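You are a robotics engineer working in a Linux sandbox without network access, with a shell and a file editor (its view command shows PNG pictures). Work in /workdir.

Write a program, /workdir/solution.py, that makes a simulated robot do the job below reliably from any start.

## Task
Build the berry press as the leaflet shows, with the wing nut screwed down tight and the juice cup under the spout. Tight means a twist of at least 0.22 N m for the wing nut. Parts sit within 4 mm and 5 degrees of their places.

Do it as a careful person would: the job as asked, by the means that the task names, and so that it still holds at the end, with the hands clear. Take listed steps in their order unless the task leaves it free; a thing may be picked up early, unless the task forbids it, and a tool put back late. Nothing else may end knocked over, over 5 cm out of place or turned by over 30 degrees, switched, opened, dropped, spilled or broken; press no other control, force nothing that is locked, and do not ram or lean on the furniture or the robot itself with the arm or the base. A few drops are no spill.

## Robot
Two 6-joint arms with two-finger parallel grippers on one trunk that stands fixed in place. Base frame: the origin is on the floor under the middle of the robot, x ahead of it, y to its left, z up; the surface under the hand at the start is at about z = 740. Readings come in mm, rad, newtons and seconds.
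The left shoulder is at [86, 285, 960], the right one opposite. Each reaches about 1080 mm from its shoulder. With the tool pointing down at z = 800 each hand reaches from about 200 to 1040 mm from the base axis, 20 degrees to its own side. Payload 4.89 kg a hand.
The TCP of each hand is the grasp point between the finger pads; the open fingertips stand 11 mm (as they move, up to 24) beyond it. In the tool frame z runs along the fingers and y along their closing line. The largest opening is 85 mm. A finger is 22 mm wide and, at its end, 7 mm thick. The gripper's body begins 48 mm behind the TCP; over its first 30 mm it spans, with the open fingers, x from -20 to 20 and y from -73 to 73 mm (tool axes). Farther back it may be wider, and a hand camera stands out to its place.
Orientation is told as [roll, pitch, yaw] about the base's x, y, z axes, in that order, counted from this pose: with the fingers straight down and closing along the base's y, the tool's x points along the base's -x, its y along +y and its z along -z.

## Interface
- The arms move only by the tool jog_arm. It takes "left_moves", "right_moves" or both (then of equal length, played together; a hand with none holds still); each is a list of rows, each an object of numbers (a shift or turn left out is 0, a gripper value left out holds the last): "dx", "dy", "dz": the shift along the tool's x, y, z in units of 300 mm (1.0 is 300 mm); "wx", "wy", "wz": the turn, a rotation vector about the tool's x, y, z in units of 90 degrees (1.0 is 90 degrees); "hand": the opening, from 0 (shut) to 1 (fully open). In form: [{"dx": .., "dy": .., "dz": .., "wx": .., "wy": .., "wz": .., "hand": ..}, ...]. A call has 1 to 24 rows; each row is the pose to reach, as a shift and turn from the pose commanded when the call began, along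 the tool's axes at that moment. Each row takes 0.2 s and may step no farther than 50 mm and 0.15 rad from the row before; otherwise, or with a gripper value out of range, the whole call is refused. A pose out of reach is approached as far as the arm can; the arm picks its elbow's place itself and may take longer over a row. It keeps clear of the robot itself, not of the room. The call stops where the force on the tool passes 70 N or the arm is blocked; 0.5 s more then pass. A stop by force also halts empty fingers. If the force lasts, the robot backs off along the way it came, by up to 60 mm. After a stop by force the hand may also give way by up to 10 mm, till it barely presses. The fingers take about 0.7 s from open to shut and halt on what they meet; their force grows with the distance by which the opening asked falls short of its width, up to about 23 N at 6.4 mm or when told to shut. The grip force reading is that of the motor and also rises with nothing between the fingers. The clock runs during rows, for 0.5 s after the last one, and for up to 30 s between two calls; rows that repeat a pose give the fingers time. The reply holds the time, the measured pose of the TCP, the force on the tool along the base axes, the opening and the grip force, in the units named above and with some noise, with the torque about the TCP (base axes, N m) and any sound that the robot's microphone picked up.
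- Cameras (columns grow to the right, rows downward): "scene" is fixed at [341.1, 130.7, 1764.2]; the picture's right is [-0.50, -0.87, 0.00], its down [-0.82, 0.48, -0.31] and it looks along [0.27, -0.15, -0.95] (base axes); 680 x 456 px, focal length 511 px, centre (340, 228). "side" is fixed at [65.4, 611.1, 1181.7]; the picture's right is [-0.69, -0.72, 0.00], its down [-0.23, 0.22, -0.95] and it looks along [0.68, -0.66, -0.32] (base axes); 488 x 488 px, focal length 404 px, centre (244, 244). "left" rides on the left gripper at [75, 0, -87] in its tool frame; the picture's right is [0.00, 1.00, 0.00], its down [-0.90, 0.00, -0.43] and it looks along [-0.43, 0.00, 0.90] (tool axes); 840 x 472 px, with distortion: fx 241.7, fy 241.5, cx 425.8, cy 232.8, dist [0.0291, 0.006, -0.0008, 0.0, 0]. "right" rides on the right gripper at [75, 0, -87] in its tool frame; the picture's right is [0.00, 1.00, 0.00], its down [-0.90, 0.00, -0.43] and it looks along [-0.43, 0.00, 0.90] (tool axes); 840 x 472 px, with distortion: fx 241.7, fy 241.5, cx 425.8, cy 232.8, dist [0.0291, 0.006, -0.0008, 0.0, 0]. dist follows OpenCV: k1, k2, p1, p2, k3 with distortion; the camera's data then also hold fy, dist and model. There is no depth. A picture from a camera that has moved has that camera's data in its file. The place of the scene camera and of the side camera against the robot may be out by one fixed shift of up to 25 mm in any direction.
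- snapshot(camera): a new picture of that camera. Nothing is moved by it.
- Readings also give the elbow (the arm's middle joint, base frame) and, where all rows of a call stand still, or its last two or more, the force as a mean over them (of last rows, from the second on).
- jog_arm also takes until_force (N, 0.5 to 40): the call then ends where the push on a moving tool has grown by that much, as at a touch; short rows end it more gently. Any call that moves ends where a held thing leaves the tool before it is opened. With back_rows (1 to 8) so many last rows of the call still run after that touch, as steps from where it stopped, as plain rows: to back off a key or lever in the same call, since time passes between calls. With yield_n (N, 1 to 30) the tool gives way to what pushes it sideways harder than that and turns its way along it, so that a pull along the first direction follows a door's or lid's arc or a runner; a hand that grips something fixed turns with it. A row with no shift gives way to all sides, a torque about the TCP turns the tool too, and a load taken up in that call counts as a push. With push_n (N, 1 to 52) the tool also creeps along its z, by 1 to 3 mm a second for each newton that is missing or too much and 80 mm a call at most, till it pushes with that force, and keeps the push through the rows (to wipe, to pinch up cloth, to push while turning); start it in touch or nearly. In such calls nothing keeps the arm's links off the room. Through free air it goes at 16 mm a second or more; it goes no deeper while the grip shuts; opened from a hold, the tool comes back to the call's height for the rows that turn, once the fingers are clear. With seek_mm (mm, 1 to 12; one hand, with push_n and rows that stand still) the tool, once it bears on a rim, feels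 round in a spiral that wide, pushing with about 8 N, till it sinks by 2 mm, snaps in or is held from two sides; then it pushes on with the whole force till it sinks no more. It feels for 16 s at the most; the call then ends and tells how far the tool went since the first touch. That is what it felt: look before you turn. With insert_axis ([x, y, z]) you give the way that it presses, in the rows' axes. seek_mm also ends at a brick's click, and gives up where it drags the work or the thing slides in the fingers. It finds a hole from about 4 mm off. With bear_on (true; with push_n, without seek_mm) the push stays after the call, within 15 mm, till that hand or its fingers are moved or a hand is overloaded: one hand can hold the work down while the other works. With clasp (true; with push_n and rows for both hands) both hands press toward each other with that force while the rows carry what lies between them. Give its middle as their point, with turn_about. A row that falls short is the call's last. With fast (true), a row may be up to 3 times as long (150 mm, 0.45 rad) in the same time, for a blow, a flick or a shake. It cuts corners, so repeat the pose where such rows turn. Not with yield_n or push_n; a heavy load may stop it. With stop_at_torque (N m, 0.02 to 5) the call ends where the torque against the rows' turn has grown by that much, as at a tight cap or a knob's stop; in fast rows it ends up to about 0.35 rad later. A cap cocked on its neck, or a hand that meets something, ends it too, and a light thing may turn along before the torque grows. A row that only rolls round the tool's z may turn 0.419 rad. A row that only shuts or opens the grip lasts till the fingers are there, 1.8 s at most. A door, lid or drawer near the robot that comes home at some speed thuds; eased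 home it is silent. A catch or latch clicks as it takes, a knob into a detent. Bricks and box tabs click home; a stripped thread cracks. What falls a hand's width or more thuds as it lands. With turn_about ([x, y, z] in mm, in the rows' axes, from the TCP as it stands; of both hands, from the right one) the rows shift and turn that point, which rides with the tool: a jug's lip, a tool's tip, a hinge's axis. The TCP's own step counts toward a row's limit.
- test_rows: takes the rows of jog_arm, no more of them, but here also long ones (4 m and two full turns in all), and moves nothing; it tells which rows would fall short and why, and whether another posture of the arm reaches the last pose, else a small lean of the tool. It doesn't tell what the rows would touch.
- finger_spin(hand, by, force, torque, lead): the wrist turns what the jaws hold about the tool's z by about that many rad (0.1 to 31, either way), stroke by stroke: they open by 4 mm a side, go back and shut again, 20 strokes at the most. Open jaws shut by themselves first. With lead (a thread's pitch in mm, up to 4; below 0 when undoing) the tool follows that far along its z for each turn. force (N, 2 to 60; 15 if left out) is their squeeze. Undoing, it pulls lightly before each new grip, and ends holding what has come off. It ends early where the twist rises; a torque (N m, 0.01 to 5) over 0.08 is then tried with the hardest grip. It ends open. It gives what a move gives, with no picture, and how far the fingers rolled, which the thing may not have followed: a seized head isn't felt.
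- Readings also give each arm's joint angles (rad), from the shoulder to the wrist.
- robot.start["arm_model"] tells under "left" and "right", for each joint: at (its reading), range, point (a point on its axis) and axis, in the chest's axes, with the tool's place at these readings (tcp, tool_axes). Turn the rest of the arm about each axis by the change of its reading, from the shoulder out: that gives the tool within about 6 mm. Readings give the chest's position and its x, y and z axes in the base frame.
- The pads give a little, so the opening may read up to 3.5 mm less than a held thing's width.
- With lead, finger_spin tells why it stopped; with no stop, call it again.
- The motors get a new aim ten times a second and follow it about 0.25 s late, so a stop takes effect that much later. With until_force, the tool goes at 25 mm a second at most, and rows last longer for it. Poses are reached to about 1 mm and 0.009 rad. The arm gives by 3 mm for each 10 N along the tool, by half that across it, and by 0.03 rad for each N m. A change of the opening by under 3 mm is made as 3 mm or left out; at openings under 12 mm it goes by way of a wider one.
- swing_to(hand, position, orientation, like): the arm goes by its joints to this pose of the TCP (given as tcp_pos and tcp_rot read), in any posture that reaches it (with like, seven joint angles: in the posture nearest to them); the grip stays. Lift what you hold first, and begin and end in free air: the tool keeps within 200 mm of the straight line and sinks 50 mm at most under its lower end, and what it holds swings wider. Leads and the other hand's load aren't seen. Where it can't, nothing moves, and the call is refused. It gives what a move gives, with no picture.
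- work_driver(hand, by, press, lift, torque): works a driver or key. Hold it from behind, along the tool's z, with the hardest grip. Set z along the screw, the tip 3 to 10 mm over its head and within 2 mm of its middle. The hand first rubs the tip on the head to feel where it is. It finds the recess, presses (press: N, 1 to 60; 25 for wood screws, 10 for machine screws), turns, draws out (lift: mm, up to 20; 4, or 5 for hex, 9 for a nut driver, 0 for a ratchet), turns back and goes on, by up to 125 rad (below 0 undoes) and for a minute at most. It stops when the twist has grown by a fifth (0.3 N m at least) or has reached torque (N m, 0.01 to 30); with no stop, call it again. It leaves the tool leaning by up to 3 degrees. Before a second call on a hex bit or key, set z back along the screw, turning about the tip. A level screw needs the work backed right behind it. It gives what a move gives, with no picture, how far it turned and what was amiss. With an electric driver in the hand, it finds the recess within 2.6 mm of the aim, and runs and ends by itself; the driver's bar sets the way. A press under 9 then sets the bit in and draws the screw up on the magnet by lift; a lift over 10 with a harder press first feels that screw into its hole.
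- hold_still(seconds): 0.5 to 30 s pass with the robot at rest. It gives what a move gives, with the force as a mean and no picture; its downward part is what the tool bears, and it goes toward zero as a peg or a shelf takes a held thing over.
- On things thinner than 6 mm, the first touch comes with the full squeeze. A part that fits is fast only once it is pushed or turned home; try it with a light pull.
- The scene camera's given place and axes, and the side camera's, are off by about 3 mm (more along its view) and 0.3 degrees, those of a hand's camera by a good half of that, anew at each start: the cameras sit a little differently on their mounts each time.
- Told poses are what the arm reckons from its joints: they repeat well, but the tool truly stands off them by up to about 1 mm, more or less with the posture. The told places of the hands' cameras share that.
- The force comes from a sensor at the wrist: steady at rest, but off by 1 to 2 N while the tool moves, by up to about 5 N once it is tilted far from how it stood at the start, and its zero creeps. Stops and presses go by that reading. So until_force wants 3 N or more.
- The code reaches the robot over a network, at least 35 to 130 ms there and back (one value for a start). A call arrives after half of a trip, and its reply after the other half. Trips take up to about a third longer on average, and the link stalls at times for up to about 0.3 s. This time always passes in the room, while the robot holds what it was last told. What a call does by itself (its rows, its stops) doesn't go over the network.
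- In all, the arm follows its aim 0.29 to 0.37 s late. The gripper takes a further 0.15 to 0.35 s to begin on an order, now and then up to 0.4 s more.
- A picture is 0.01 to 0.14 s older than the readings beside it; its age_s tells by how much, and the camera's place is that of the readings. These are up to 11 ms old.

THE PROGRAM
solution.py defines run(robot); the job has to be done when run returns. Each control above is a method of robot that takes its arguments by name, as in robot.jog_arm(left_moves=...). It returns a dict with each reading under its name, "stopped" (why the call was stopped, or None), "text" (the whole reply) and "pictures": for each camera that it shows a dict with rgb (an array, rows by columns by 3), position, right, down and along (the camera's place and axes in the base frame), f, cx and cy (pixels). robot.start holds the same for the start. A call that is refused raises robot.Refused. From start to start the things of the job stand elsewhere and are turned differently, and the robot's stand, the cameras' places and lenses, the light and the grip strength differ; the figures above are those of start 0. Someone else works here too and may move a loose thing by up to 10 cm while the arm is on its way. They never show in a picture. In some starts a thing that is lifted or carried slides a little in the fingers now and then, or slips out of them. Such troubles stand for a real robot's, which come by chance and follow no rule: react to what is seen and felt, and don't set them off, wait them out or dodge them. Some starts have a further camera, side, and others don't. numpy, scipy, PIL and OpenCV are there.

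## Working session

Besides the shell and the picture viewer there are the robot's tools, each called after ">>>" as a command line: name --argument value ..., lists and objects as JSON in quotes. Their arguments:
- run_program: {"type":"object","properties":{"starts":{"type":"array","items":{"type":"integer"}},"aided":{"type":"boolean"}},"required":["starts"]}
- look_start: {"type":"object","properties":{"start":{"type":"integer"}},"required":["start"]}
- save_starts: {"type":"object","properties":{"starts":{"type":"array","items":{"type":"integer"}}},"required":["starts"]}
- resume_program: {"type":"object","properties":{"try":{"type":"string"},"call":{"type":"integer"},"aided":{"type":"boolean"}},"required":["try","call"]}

Start 0 reads:
time: 0.0
left_tcp_pos: [589.0, 386.6, 1051.1]
left_tcp_rot: [0.0, 0.0, 0.0]
left_wrist_force: [0.0, 0.0, 0.0]
left_ft_torque: [0.0, 0.0, 0.0]
left_grip_width: 85.2
left_finger_force: 0.0
left_joint angles: [-0.192, 0.075, 0.0, 1.73, 1.805, 1.571, -0.192]
left_elbow: [91.9, 419.1, 1383.9]
right_tcp_pos: [578.7, -228.1, 1081.4]
right_tcp_rot: [0.001, 0.0, 0.0]
right_wrist_force: [0.0, 0.0, 0.0]
right_ft_torque: [0.0, 0.0, 0.0]
right_grip_width: 85.2
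right_finger_force: 0.0
right_joint angles: [0.108, 0.115, 0.0, 1.606, 1.721, 1.569, 0.108]
right_elbow: [108.1, -408.0, 1382.0]
chest position: [0.1, 0.1, 960.2]
chest axes: [[1.0, 0.0, 0.0], [0.0, 1.0, 0.0], [0.0, 0.0, 1.0]]
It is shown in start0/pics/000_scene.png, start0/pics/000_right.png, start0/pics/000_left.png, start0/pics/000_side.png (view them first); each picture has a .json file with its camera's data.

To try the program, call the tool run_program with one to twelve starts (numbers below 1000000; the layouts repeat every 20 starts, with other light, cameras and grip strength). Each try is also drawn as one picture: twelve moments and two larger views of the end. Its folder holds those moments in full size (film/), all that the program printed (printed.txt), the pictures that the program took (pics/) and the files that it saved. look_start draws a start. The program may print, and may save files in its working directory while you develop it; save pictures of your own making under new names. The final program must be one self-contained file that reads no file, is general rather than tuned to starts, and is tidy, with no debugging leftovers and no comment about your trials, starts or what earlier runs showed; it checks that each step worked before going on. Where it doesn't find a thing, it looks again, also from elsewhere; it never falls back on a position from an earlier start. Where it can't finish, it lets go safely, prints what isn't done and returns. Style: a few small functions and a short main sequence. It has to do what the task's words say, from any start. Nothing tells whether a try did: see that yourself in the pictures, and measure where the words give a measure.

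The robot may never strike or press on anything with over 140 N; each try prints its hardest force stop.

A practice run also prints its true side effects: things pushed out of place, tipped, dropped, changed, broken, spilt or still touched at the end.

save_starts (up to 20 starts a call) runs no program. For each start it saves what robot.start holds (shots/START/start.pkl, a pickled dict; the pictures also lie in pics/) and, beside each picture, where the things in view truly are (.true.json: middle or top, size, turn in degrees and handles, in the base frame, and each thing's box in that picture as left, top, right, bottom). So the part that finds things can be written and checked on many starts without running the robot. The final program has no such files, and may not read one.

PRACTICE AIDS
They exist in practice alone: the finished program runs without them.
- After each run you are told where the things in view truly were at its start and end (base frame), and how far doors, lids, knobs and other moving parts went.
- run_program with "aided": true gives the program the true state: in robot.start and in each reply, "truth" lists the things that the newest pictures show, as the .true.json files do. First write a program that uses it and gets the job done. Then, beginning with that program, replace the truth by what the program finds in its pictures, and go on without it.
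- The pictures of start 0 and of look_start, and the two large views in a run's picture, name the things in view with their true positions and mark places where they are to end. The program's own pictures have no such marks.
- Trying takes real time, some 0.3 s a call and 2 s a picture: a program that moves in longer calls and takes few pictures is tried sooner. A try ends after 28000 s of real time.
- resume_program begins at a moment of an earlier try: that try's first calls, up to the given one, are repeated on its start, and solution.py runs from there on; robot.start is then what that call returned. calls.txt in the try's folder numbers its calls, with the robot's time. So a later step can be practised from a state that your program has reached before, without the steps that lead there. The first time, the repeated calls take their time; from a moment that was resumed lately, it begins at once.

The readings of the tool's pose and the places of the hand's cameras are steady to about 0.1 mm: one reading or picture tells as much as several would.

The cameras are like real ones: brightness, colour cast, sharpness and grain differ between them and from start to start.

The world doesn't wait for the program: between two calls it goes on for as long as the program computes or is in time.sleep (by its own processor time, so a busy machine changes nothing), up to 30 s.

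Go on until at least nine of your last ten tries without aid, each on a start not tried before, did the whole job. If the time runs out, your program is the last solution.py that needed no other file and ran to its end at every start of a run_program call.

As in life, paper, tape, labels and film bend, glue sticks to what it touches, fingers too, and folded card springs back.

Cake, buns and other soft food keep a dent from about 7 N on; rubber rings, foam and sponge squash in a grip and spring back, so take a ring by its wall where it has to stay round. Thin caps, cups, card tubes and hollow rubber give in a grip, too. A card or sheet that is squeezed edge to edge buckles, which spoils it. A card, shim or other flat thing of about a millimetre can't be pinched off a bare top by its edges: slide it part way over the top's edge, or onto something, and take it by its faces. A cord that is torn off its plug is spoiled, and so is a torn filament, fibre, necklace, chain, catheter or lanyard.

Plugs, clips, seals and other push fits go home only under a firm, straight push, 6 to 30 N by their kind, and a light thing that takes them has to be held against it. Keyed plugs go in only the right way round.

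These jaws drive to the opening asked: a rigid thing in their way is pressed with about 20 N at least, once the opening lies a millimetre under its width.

```bash
cd /workdir; ls -laR . | head -50; for f in start0/pics/*.json; do echo $f; cat $f; echo; done; nproc; free -g; python3 -V
```

```text
.:
total 16
drwxr-xr-x  4 agent agent 4096 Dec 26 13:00 .
drwxr-xr-x 22 root  root  4096 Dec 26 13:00 ..
drwxr-xr-x  2 agent agent 4096 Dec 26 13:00 pics
drwxr-xr-x  3 agent agent 4096 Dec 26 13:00 start0

./pics:
total 8
drwxr-xr-x 2 agent agent 4096 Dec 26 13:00 .
drwxr-xr-x 4 agent agent 4096 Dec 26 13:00 ..

./start0:
total 12
drwxr-xr-x 3 agent agent 4096 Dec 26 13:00 .
drwxr-xr-x 4 agent agent 4096 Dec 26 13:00 ..
drwxr-xr-x 2 agent agent 4096 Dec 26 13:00 pics

./start0/pics:
total 1892
drwxr-xr-x 2 agent agent   4096 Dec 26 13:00 .
drwxr-xr-x 3 agent agent   4096 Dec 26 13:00 ..
-rw-r--r-- 1 agent agent    268 Jan  1  1970 000_left.json
-rw-r--r-- 1 agent agent 450680 Jan  1  1970 000_left.png
-rw-r--r-- 1 agent agent    268 Jan  1  1970 000_right.json
-rw-r--r-- 1 agent agent 543544 Jan  1  1970 000_right.png
-rw-r--r-- 1 agent agent    197 Jan  1  1970 000_scene.json
-rw-r--r-- 1 agent agent 503609 Jan  1  1970 000_scene.png
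-rw-r--r-- 1 agent agent    195 Jan  1  1970 000_side.json
-rw-r--r-- 1 agent agent 409196 Jan  1  1970 000_side.png
start0/pics/000_left.json
{"position": [512.9, 386.7, 1138.8], "right": [-0.0014, 1.0, -0.0002], "down": [0.9031, 0.0014, 0.4295], "along": [0.4295, 0.0005, -0.9031], "f": 241.7, "cx": 425.8, "cy": 232.8, "fy": 241.5, "dist": [0.0291, 0.006, -0.0008, 0.0, 0], "model": "radial", "age_s": 0.133}
start0/pics/000_right.json
{"position": [504.0, -228.9, 1169.1], "right": [-0.0008, 1.0, 0.0016], "down": [0.9028, 0.0002, 0.4299], "along": [0.4299, 0.0017, -0.9028], "f": 241.7, "cx": 425.8, "cy": 232.8, "fy": 241.5, "dist": [0.0291, 0.006, -0.0008, 0.0, 0], "model": "radial", "age_s": 0.126}
start0/pics/000_scene.json
{"position": [341.1, 130.7, 1764.2], "right": [-0.5002, -0.8659, 0.0], "down": [-0.8238, 0.4759, -0.3082], "along": [0.2669, -0.1542, -0.9513], "f": 510.8, "cx": 340.0, "cy": 228.0, "age_s": 0.118}
start0/pics/000_side.json
{"position": [65.4, 611.1, 1181.7], "right": [-0.6926, -0.7213, 0.0], "down": [-0.2322, 0.223, -0.9468], "along": [0.6829, -0.6558, -0.3219], "f": 404.1, "cx": 244.0, "cy": 244.0, "age_s": 0.127}
2
               total        used        free      shared  buff/cache   available
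Mem:               3           0           3           0           0           3
Swap:              0           0           0
Python 3.13.15
```

View /workdir/start0/pics/000_scene.png

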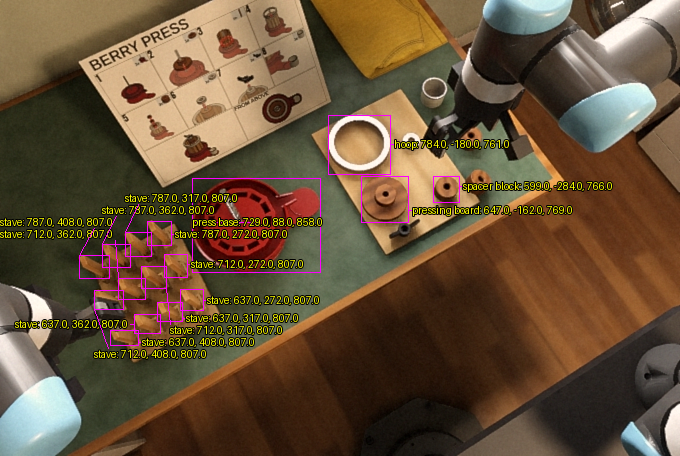

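View /workdir/start0/pics/000_right.png

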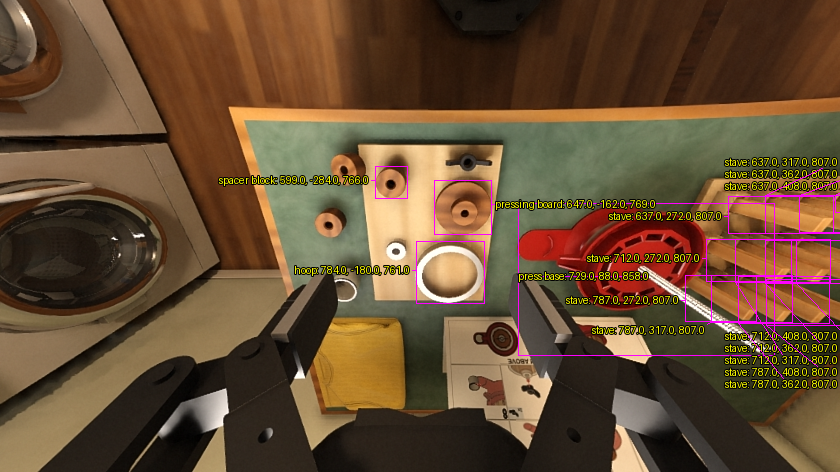

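View /workdir/start0/pics/000_left.png

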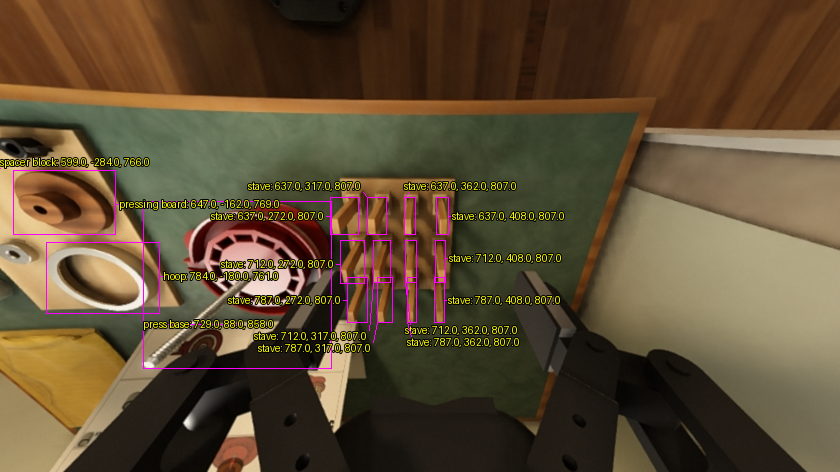

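View /workdir/start0/pics/000_side.png

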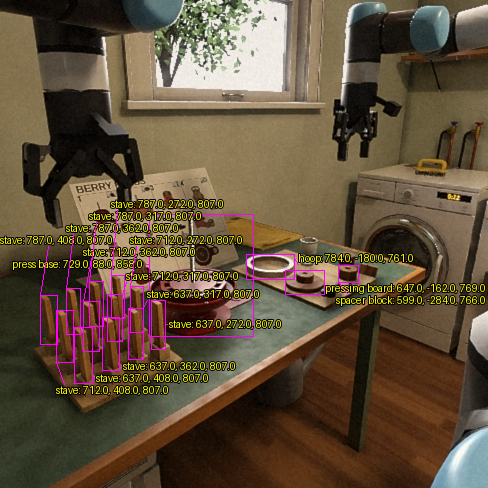

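>>> save_starts --starts '[0,1,2,3,4,5,6,7,8,9,10,11,12,13,14,15,16,17,18,19]'

```text
shots/0: start.pkl, pics/000_scene.true.json, pics/000_right.true.json, pics/000_left.true.json, pics/000_side.true.json
shots/1: start.pkl, pics/000_scene.true.json, pics/000_right.true.json, pics/000_left.true.json, pics/000_side.true.json
shots/2: start.pkl, pics/000_scene.true.json, pics/000_right.true.json, pics/000_left.true.json, pics/000_side.true.json
shots/3: start.pkl, pics/000_scene.true.json, pics/000_right.true.json, pics/000_left.true.json, pics/000_side.true.json
shots/4: start.pkl, pics/000_scene.true.json, pics/000_right.true.json, pics/000_left.true.json, pics/000_side.true.json
shots/5: start.pkl, pics/000_scene.true.json, pics/000_right.true.json, pics/000_left.true.json, pics/000_side.true.json
shots/6: start.pkl, pics/000_scene.true.json, pics/000_right.true.json, pics/000_left.true.json, pics/000_side.true.json
shots/7: start.pkl, pics/000_scene.true.json, pics/000_right.true.json, pics/000_left.true.json, pics/000_side.true.json
shots/8: start.pkl, pics/000_scene.true.json, pics/000_right.true.json, pics/000_left.true.json, pics/000_side.true.json
shots/9: start.pkl, pics/000_scene.true.json, pics/000_right.true.json, pics/000_left.true.json, pics/000_side.true.json
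shots/10: start.pkl, pics/000_scene.true.json, pics/000_right.true.json, pics/000_left.true.json, pics/000_side.true.json
shots/11: start.pkl, pics/000_scene.true.json, pics/000_right.true.json, pics/000_left.true.json, pics/000_side.true.json
shots/12: start.pkl, pics/000_scene.true.json, pics/000_right.true.json, pics/000_left.true.json, pics/000_side.true.json
shots/13: start.pkl, pics/000_scene.true.json, pics/000_right.true.json, pics/000_left.true.json, pics/000_side.true.json
shots/14: start.pkl, pics/000_scene.true.json, pics/000_right.true.json, pics/000_left.true.json, pics/000_side.true.json
shots/15: start.pkl, pics/000_scene.true.json, pics/000_right.true.json, pics/000_left.true.json, pics/000_side.true.json
shots/16: start.pkl, pics/000_scene.true.json, pics/000_right.true.json, pics/000_left.true.json, pics/000_side.true.json
shots/17: start.pkl, pics/000_scene.true.json, pics/000_right.true.json, pics/000_left.true.json, pics/000_side.true.json
shots/18: start.pkl, pics/000_scene.true.json, pics/000_right.true.json, pics/000_left.true.json, pics/000_side.true.json
shots/19: start.pkl, pics/000_scene.true.json, pics/000_right.true.json, pics/000_left.true.json, pics/000_side.true.json
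```

```bash
cd /workdir; ls -R shots/0 pics | head -40; cat shots/0/pics/000_scene.true.json; echo; cat shots/0/pics/000_right.true.json; python3 -c "
import pickle
s=pickle.load(open('shots/0/start.pkl','rb'))
for k,v in s.items():
    if k=='pictures':
        for c,p in v.items(): print(c,{a:(b if a!='rgb' else b.shape) for a,b in p.items()})
    else: print(k,v)
"; pip list 2>/dev/null
```

```text
pics:

shots/0:
pics
start.pkl

shots/0/pics:
000_left.json
000_left.png
000_left.true.json
000_right.json
000_right.png
000_right.true.json
000_scene.json
000_scene.png
000_scene.true.json
000_side.json
000_side.png
000_side.true.json
{"time_s": 0.0, "things": [{"name": "press base", "centre": [729.0, 88.0, 858.0], "size": [265.0, 190.0, 236.0], "yaw": -89.0, "tilt": 0, "foot_top_z": [740.0, 976.0], "box": [192, 178, 320, 272]}, {"name": "stave", "centre": [637.0, 408.0, 807.0], "size": [10.0, 22.0, 110.0], "yaw": -90.0, "tilt": 0, "foot_top_z": [752.0, 862.0], "box": [110, 330, 138, 345]}, {"name": "stave", "centre": [637.0, 362.0, 807.0], "size": [10.0, 22.0, 110.0], "yaw": -90.0, "tilt": 0, "foot_top_z": [752.0, 862.0], "box": [134, 314, 160, 333]}, {"name": "stave", "centre": [637.0, 317.0, 807.0], "size": [10.0, 22.0, 110.0], "yaw": -90.0, "tilt": 0, "foot_top_z": [752.0, 862.0], "box": [157, 302, 182, 321]}, {"name": "stave", "centre": [637.0, 272.0, 807.0], "size": [10.0, 22.0, 110.0], "yaw": -90.0, "tilt": 0, "foot_top_z": [752.0, 862.0], "box": [180, 289, 203, 310]}, {"name": "stave", "centre": [712.0, 408.0, 807.0], "size": [10.0, 22.0, 110.0], "yaw": -90.0, "tilt": 0, "foot_top_z": [752.0, 862.0], "box": [94, 290, 123, 309]}, {"name": "stave", "centre": [712.0, 362.0, 807.0], "size": [10.0, 22.0, 110.0], "yaw": -90.0, "tilt": 0, "foot_top_z": [752.0, 862.0], "box":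 [118, 278, 145, 299]}, {"name": "stave", "centre": [712.0, 317.0, 807.0], "size": [10.0, 22.0, 110.0], "yaw": -90.0, "tilt": 0, "foot_top_z": [752.0, 862.0], "box": [141, 266, 166, 288]}, {"name": "stave", "centre": [712.0, 272.0, 807.0], "size": [10.0, 22.0, 110.0], "yaw": -90.0, "tilt": 0, "foot_top_z": [752.0, 862.0], "box": [164, 254, 187, 277]}, {"name": "stave", "centre": [787.0, 408.0, 807.0], "size": [10.0, 22.0, 110.0], "yaw": -90.0, "tilt": 0, "foot_top_z": [752.0, 862.0], "box": [79, 255, 109, 278]}, {"name": "stave", "centre": [787.0, 362.0, 807.0], "size": [10.0, 22.0, 110.0], "yaw": -90.0, "tilt": 0, "foot_top_z": [752.0, 862.0], "box": [102, 244, 130, 267]}, {"name": "stave", "centre": [787.0, 317.0, 807.0], "size": [10.0, 22.0, 110.0], "yaw": -90.0, "tilt": 0, "foot_top_z": [752.0, 862.0], "box": [125, 232, 151, 256]}, {"name": "stave", "centre": [787.0, 272.0, 807.0], "size": [10.0, 22.0, 110.0], "yaw": -90.0, "tilt": 0, "foot_top_z": [752.0, 862.0], "box": [147, 221, 171, 245]}, {"name": "hoop", "centre": [784.0, -180.0, 761.0], "size": [135.0, 135.0, 19.0], "yaw": -90.0, "tilt": 0, "foot_top_z": [752.0, 771.0], "box": [328, 115, 390, 174]}, {"name": "pressing board", "centre": [647.0, -162.0, 769.0], "size": [98.0, 98.0, 34.0], "yaw": -90.0, "tilt": 0, "foot_top_z": [752.0, 786.0], "box": [361, 176, 408, 222]}, {"name": "spacer block", "centre": [599.0, -284.0, 766.0], "size": [48.0, 46.0, 28.0], "yaw": -165.0, "tilt": 0, "foot_top_z": [752.0, 780.0], "box": [433, 176, 459, 202]}]}
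{"time_s": 0.0, "things": [{"name": "press base", "centre": [729.0, 88.0, 858.0], "size": [265.0, 190.0, 236.0], "yaw": -89.0, "tilt": 0, "foot_top_z": [740.0, 976.0], "box": [518, 203, 774, 355]}, {"name": "stave", "centre": [637.0, 408.0, 807.0], "size": [10.0, 22.0, 110.0], "yaw": -90.0, "tilt": 0, "foot_top_z": [752.0, 862.0], "box": [835, 195, 895, 212]}, {"name": "stave", "centre": [637.0, 362.0, 807.0], "size": [10.0, 22.0, 110.0], "yaw": -90.0, "tilt": 0, "foot_top_z": [752.0, 862.0], "box": [799, 195, 895, 232]}, {"name": "stave", "centre": [637.0, 317.0, 807.0], "size": [10.0, 22.0, 110.0], "yaw": -90.0, "tilt": 0, "foot_top_z": [752.0, 862.0], "box": [765, 195, 880, 233]}, {"name": "stave", "centre": [637.0, 272.0, 807.0], "size": [10.0, 22.0, 110.0], "yaw": -90.0, "tilt": 0, "foot_top_z": [752.0, 862.0], "box": [728, 196, 833, 233]}, {"name": "stave", "centre": [712.0, 408.0, 807.0], "size": [10.0, 22.0, 110.0], "yaw": -90.0, "tilt": 0, "foot_top_z": [752.0, 862.0], "box": [796, 240, 895, 283]}, {"name": "stave", "centre": [712.0, 362.0, 807.0], "size": [10.0, 22.0, 110.0], "yaw": -90.0, "tilt": 0, "foot_top_z": [752.0, 862.0], "box": [765, 240, 873, 283]}, {"name": "stave", "centre": [712.0, 317.0, 807.0], "size": [10.0, 22.0, 110.0], "yaw": -90.0, "tilt": 0, "foot_top_z": [752.0, 862.0], "box": [735, 239, 830, 282]}, {"name": "stave", "centre": [712.0, 272.0, 807.0], "size": [10.0, 22.0, 110.0], "yaw": -90.0, "tilt": 0, "foot_top_z": [752.0, 862.0], "box": [706, 239, 791, 281]}, {"name": "stave", "centre": [787.0, 408.0, 807.0], "size": [10.0, 22.0, 110.0], "yaw": -90.0, "tilt": 0, "foot_top_z": [752.0, 862.0], "box": [766, 279, 868, 325]}, {"name": "stave", "centre": [787.0, 362.0, 807.0], "size": [10.0, 22.0, 110.0], "yaw": -90.0, "tilt": 0, "foot_top_z":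 [752.0, 862.0], "box": [738, 276, 829, 323]}, {"name": "stave", "centre": [787.0, 317.0, 807.0], "size": [10.0, 22.0, 110.0], "yaw": -90.0, "tilt": 0, "foot_top_z": [752.0, 862.0], "box": [711, 275, 792, 322]}, {"name": "stave", "centre": [787.0, 272.0, 807.0], "size": [10.0, 22.0, 110.0], "yaw": -90.0, "tilt": 0, "foot_top_z": [752.0, 862.0], "box": [685, 275, 756, 321]}, {"name": "hoop", "centre": [784.0, -180.0, 761.0], "size": [135.0, 135.0, 19.0], "yaw": -90.0, "tilt": 0, "foot_top_z": [752.0, 771.0], "box": [416, 241, 484, 303]}, {"name": "pressing board", "centre": [647.0, -162.0, 769.0], "size": [98.0, 98.0, 34.0], "yaw": -90.0, "tilt": 0, "foot_top_z": [752.0, 786.0], "box": [434, 180, 491, 234]}, {"name": "spacer block", "centre": [599.0, -284.0, 766.0], "size": [48.0, 46.0, 28.0], "yaw": -165.0, "tilt": 0, "foot_top_z": [752.0, 780.0], "box": [375, 166, 407, 198]}]}stopped None
text time: 0.0
left_tcp_pos: [589.0, 386.6, 1051.1]
left_tcp_rot: [0.0, 0.0, 0.0]
left_wrist_force: [0.0, 0.0, 0.0]
left_ft_torque: [0.0, 0.0, 0.0]
left_grip_width: 85.2
left_finger_force: 0.0
left_joint angles: [-0.192, 0.075, 0.0, 1.73, 1.805, 1.571, -0.192]
left_elbow: [91.9, 419.1, 1383.9]
right_tcp_pos: [578.7, -228.1, 1081.4]
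right_tcp_rot: [0.001, 0.0, 0.0]
right_wrist_force: [0.0, 0.0, 0.0]
right_ft_torque: [0.0, 0.0, 0.0]
right_grip_width: 85.2
right_finger_force: 0.0
right_joint angles: [0.108, 0.115, 0.0, 1.606, 1.721, 1.569, 0.108]
right_elbow: [108.1, -408.0, 1382.0]
chest position: [0.1, 0.1, 960.2]
chest axes: [[1.0, 0.0, 0.0], [0.0, 1.0, 0.0], [0.0, 0.0, 1.0]]
time 0.0
left_tcp_pos [589.0, 386.6, 1051.1]
left_tcp_rot [0.0, 0.0, 0.0]
left_wrist_force [0.0, 0.0, 0.0]
left_ft_torque [0.0, 0.0, 0.0]
left_grip_width 85.2
left_finger_force 0.0
left_joint angles [-0.192, 0.075, 0.0, 1.73, 1.805, 1.571, -0.192]
left_elbow [91.9, 419.1, 1383.9]
right_tcp_pos [578.7, -228.1, 1081.4]
right_tcp_rot [0.001, 0.0, 0.0]
right_wrist_force [0.0, 0.0, 0.0]
right_ft_torque [0.0, 0.0, 0.0]
right_grip_width 85.2
right_finger_force 0.0
right_joint angles [0.108, 0.115, 0.0, 1.606, 1.721, 1.569, 0.108]
right_elbow [108.1, -408.0, 1382.0]
chest position [0.1, 0.1, 960.2]
chest axes [[1.0, 0.0, 0.0], [0.0, 1.0, 0.0], [0.0, 0.0, 1.0]]
scene {'position': array([ 341.1,  130.7, 1764.2]), 'right': array([-0.5002, -0.8659,  0.    ]), 'down': array([-0.8238,  0.4759, -0.3082]), 'along': array([ 0.2669, -0.1542, -0.9513]), 'f': 510.8, 'cx': 340.0, 'cy': 228.0, 'age_s': 0.118, 'rgb': (456, 680, 3)}
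right {'position': array([ 504. , -228.9, 1169.1]), 'right': array([-8.0e-04,  1.0e+00,  1.6e-03]), 'down': array([9.028e-01, 2.000e-04, 4.299e-01]), 'along': array([ 0.4299,  0.0017, -0.9028]), 'f': 241.7, 'cx': 425.8, 'cy': 232.8, 'fy': 241.5, 'dist': array([ 0.0291,  0.006 , -0.0008,  0.    ,  0.    ]), 'model': 'radial', 'age_s': 0.126, 'rgb': (472, 840, 3)}
left {'position': array([ 512.9,  386.7, 1138.8]), 'right': array([-1.4e-03,  1.0e+00, -2.0e-04]), 'down': array([0.9031, 0.0014, 0.4295]), 'along': array([ 4.295e-01,  5.000e-04, -9.031e-01]), 'f': 241.7, 'cx': 425.8, 'cy': 232.8, 'fy': 241.5, 'dist': array([ 0.0291,  0.006 , -0.0008,  0.    ,  0.    ]), 'model': 'radial', 'age_s': 0.133, 'rgb': (472, 840, 3)}
side {'position': array([  65.4,  611.1, 1181.7]), 'right': array([-0.6926, -0.7213,  0.    ]), 'down': array([-0.2322,  0.223 , -0.9468]), 'along': array([ 0.6829, -0.6558, -0.3219]), 'f': 404.1, 'cx': 244.0, 'cy': 244.0, 'age_s': 0.127, 'rgb': (488, 488, 3)}
arm_model {'left': {'at': [-0.19268, 0.07435, 0.0, 1.72997, 1.80432, 1.5708, -0.19251], 'range': [[-2.96706, 2.96706], [-1.65806, 1.95477], [0.0, 0.0], [0.03491, 2.86234], [-1.15192, 4.76475], [-2.96706, 2.96706], [-3.05433, 3.05433]], 'point': [[60.0, 420.0, 0.0], [86.4, 284.6, 0.0], [86.4, 284.6, 0.0], [92.3, 419.2, 423.8], [466.6, 492.2, 333.1], [491.0, 367.5, 333.1], [589.1, 386.7, 233.1]], 'axis': [[0.0, 0.0, -1.0], [-0.1914, 0.9815, 0.0], [0.0, 0.0, 0.0], [-0.1914, 0.9815, 0.0], [0.1914, -0.9815, 0.0], [0.9815, 0.1914, -0.0001], [0.0001, 0.0, 1.0]], 'slides': [False, False, False, False, False, False, False], 'tcp': [589.1, 386.7, 91.1], 'tool_axes': [[-1.0, -0.0002, 0.0001], [-0.0002, 1.0, 0.0], [-0.0001, 0.0, -1.0]]}, 'right': {'at': [0.10873, 0.11502, 0.0, 1.60605, 1.72159, 1.56905, 0.10856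], 'range': [[-2.96706, 2.96706], [-1.65806, 1.95477], [0.0, 0.0], [0.03491, 2.86234], [-1.15192, 4.76475], [-2.96706, 2.96706], [-3.05433, 3.05433]], 'point': [[60.0, -420.0, 0.0], [45.0, -282.8, 0.0], [45.0, -282.8, 0.0], [107.7, -407.8, 422.2], [493.0, -365.7, 363.5], [479.2, -239.5, 363.5], [578.7, -228.4, 263.6]], 'axis': [[0.0, 0.0, 1.0], [-0.1085, 0.9941, 0.0], [0.0, 0.0, 0.0], [-0.1085, 0.9941, 0.0], [0.1085, -0.9941, 0.0], [-0.9941, -0.1085, -0.0005], [0.0003, 0.0018, -1.0]], 'slides': [False, False, False, False, False, False, False], 'tcp': [578.7, -228.2, 121.5], 'tool_axes': [[-1.0, 0.0, -0.0003], [0.0, 1.0, 0.0018], [0.0003, 0.0018, -1.0]]}}
```

```bash
cd /workdir; mkdir -p v; python3 -c "
import pickle,cv2,numpy as np
ims=[]
for i in range(20):
    s=pickle.load(open(f'shots/{i}/start.pkl','rb'))
    im=s['pictures']['scene']['rgb'][...,::-1].copy()
    cv2.putText(im,str(i),(5,30),0,1,(0,255,255),2)
    ims.append(im)
    print(i,list(s['pictures']),im.shape,s['left_tcp_pos'],s['right_tcp_pos'],s['pictures']['scene']['position'],s['chest position'], s['left_tcp_rot'],s['right_tcp_rot'])
for k in range(0,20,4):
    h=max(i.shape[0] for i in ims); w=max(i.shape[1] for i in ims)
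    out=np.zeros((2*h,2*w,3),np.uint8)
    for j in range(4):
        im=ims[k+j]; out[(j//2)*h:(j//2)*h+im.shape[0],(j%2)*w:(j%2)*w+im.shape[1]]=im
    cv2.imwrite(f'v/scene{k}.png',out)
s=pickle.load(open(f'shots/0/start.pkl','rb'))
im=s['pictures']['scene']['rgb'][...,::-1]
cv2.imwrite('v/leaf.png',cv2.resize(im[0:200,70:340],None,fx=5,fy=5,interpolation=cv2.INTER_CUBIC))
"; python3 -c "import numpy,scipy,cv2,PIL;print(numpy.__version__,scipy.__version__,cv2.__version__,PIL.__version__)"
```

```text
0 ['scene', 'right', 'left', 'side'] (456, 680, 3) [589.0, 386.6, 1051.1] [578.7, -228.1, 1081.4] [ 341.1  130.7 1764.2] [0.1, 0.1, 960.2] [0.0, 0.0, 0.0] [0.001, 0.0, 0.0]
1 ['scene', 'right', 'left', 'side'] (456, 680, 3) [489.3, 384.0, 1074.1] [554.3, -85.6, 1121.8] [ 551.4  287.8 1808.6] [0.3, 0.2, 959.9] [0.0, 0.002, 0.0] [0.0, 0.0, 0.0]
2 ['scene', 'right', 'left', 'side'] (456, 680, 3) [505.5, 241.4, 1105.8] [520.6, -207.0, 1100.5] [ 518.4  511.8 1646.5] [-0.2, -0.1, 960.1] [-0.002, 0.0, 0.002] [0.0, -0.002, 0.0]
3 ['scene', 'right', 'left', 'side'] (456, 680, 3) [594.0, 343.3, 1105.7] [550.5, -108.2, 1054.6] [ 226.5  132.6 1779. ] [-0.0, -0.1, 960.2] [-0.002, 0.0, 0.0] [0.0, 0.0, 0.0]
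4 ['scene', 'right', 'left', 'side'] (456, 680, 3) [619.8, 349.8, 1047.3] [565.1, -261.5, 1027.3] [ 391.5   91.7 1806.2] [-0.1, 0.0, 959.9] [0.002, 0.0, -0.003] [-0.002, -0.002, -0.002]
5 ['scene', 'right', 'left', 'side'] (456, 680, 3) [575.4, 280.6, 1059.6] [548.8, -113.5, 1051.4] [ 921.4  -72.6 1773.9] [-0.1, -0.0, 960.0] [0.0, -0.002, 0.0] [0.0, -0.002, 0.0]
6 ['scene', 'right', 'left', 'side'] (456, 680, 3) [655.0, 428.7, 1094.0] [544.6, -133.4, 1099.4] [1119.1 -290.3 1568. ] [0.1, -0.1, 959.9] [0.0, 0.0, 0.0] [0.002, -0.002, -0.002]
7 ['scene', 'right', 'left', 'side'] (456, 680, 3) [561.8, 390.5, 1034.8] [623.5, -230.6, 1089.0] [ 453.3  140.2 1757.6] [-0.0, -0.1, 960.0] [0.0, 0.0, 0.0] [0.0, 0.0, 0.0]
8 ['scene', 'right', 'left', 'side'] (456, 680, 3) [510.2, 232.9, 1059.9] [530.8, -178.8, 1111.7] [ 474.8  165.2 1806. ] [-0.0, 0.1, 960.1] [0.0, 0.0, 0.002] [0.002, 0.0, 0.0]
9 ['scene', 'right', 'left', 'side'] (456, 680, 3) [589.1, 397.1, 1108.8] [548.2, -118.4, 1077.5] [ 549.9 -145.3 1788.4] [-0.2, -0.0, 959.8] [0.0, 0.0, 0.002] [0.002, -0.002, 0.0]
10 ['scene', 'right', 'left', 'side'] (456, 680, 3) [615.1, 416.6, 1058.8] [555.3, -74.7, 1101.9] [ 294.6  217.2 1826.5] [0.1, -0.1, 960.1] [0.0, -0.002, -0.002] [0.002, -0.002, 0.0]
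11 ['scene', 'right', 'left', 'side'] (456, 680, 3) [543.1, 353.2, 1092.8] [596.0, -59.6, 1047.8] [ 333.7  485.8 2078.3] [-0.0, 0.1, 960.0] [0.0, 0.0, 0.0] [0.0, 0.0, 0.0]
12 ['scene', 'right', 'left', 'side'] (456, 680, 3) [382.2, 632.1, 1048.7] [684.5, -318.7, 1070.2] [ 555.3  130.5 1985.7] [-0.2, -0.0, 960.1] [0.0, 0.0, 0.0] [-0.002, -0.002, 0.002]
13 ['scene', 'right', 'left', 'side'] (456, 680, 3) [381.8, 624.3, 1039.5] [525.7, -194.1, 1116.6] [ 384.3  331.6 1928.7] [0.1, -0.0, 960.2] [0.0, 0.0, 0.0] [0.002, -0.002, 0.0]
14 ['scene', 'right', 'left', 'side'] (456, 680, 3) [585.0, 354.7, 1096.3] [594.1, -226.0, 1084.2] [ 378.5   70.1 1800.1] [0.0, 0.1, 960.0] [0.0, 0.0, 0.0] [-0.002, 0.002, 0.0]
15 ['scene', 'right', 'left', 'side'] (456, 680, 3) [614.7, 373.1, 1098.5] [554.5, -76.7, 1078.6] [ 583.9 -189.7 1774.3] [0.0, 0.0, 959.9] [0.0, 0.0, 0.0] [-0.002, -0.002, -0.002]
16 ['scene', 'right', 'left', 'side'] (456, 680, 3) [533.3, 411.4, 1064.9] [553.6, -91.6, 1035.1] [ 229.6  181.7 1770.2] [0.0, -0.1, 959.8] [0.0, 0.0, 0.0] [0.003, -0.002, -0.002]
17 ['scene', 'right', 'left', 'side'] (456, 680, 3) [557.3, 345.2, 1109.6] [621.9, -171.2, 1072.3] [ 433.7 -160.3 1782.1] [0.2, 0.0, 959.8] [0.0, 0.0, 0.0] [0.0, 0.0, 0.0]
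18 ['scene', 'right', 'left', 'side'] (456, 680, 3) [519.5, 430.4, 1028.9] [556.6, -63.9, 1094.9] [ 138.5  -53.5 2098.9] [0.2, 0.0, 959.9] [0.0, -0.002, -0.002] [0.002, -0.002, 0.0]
19 ['scene', 'right', 'left', 'side'] (456, 680, 3) [618.4, 470.2, 1120.7] [543.7, -136.1, 1103.7] [ 541.6  126.5 1840.9] [0.0, 0.1, 960.0] [0.0, 0.0, 0.0] [0.002, 0.0, 0.0]
2.3.5 1.16.1 4.12.0 12.3.0
```

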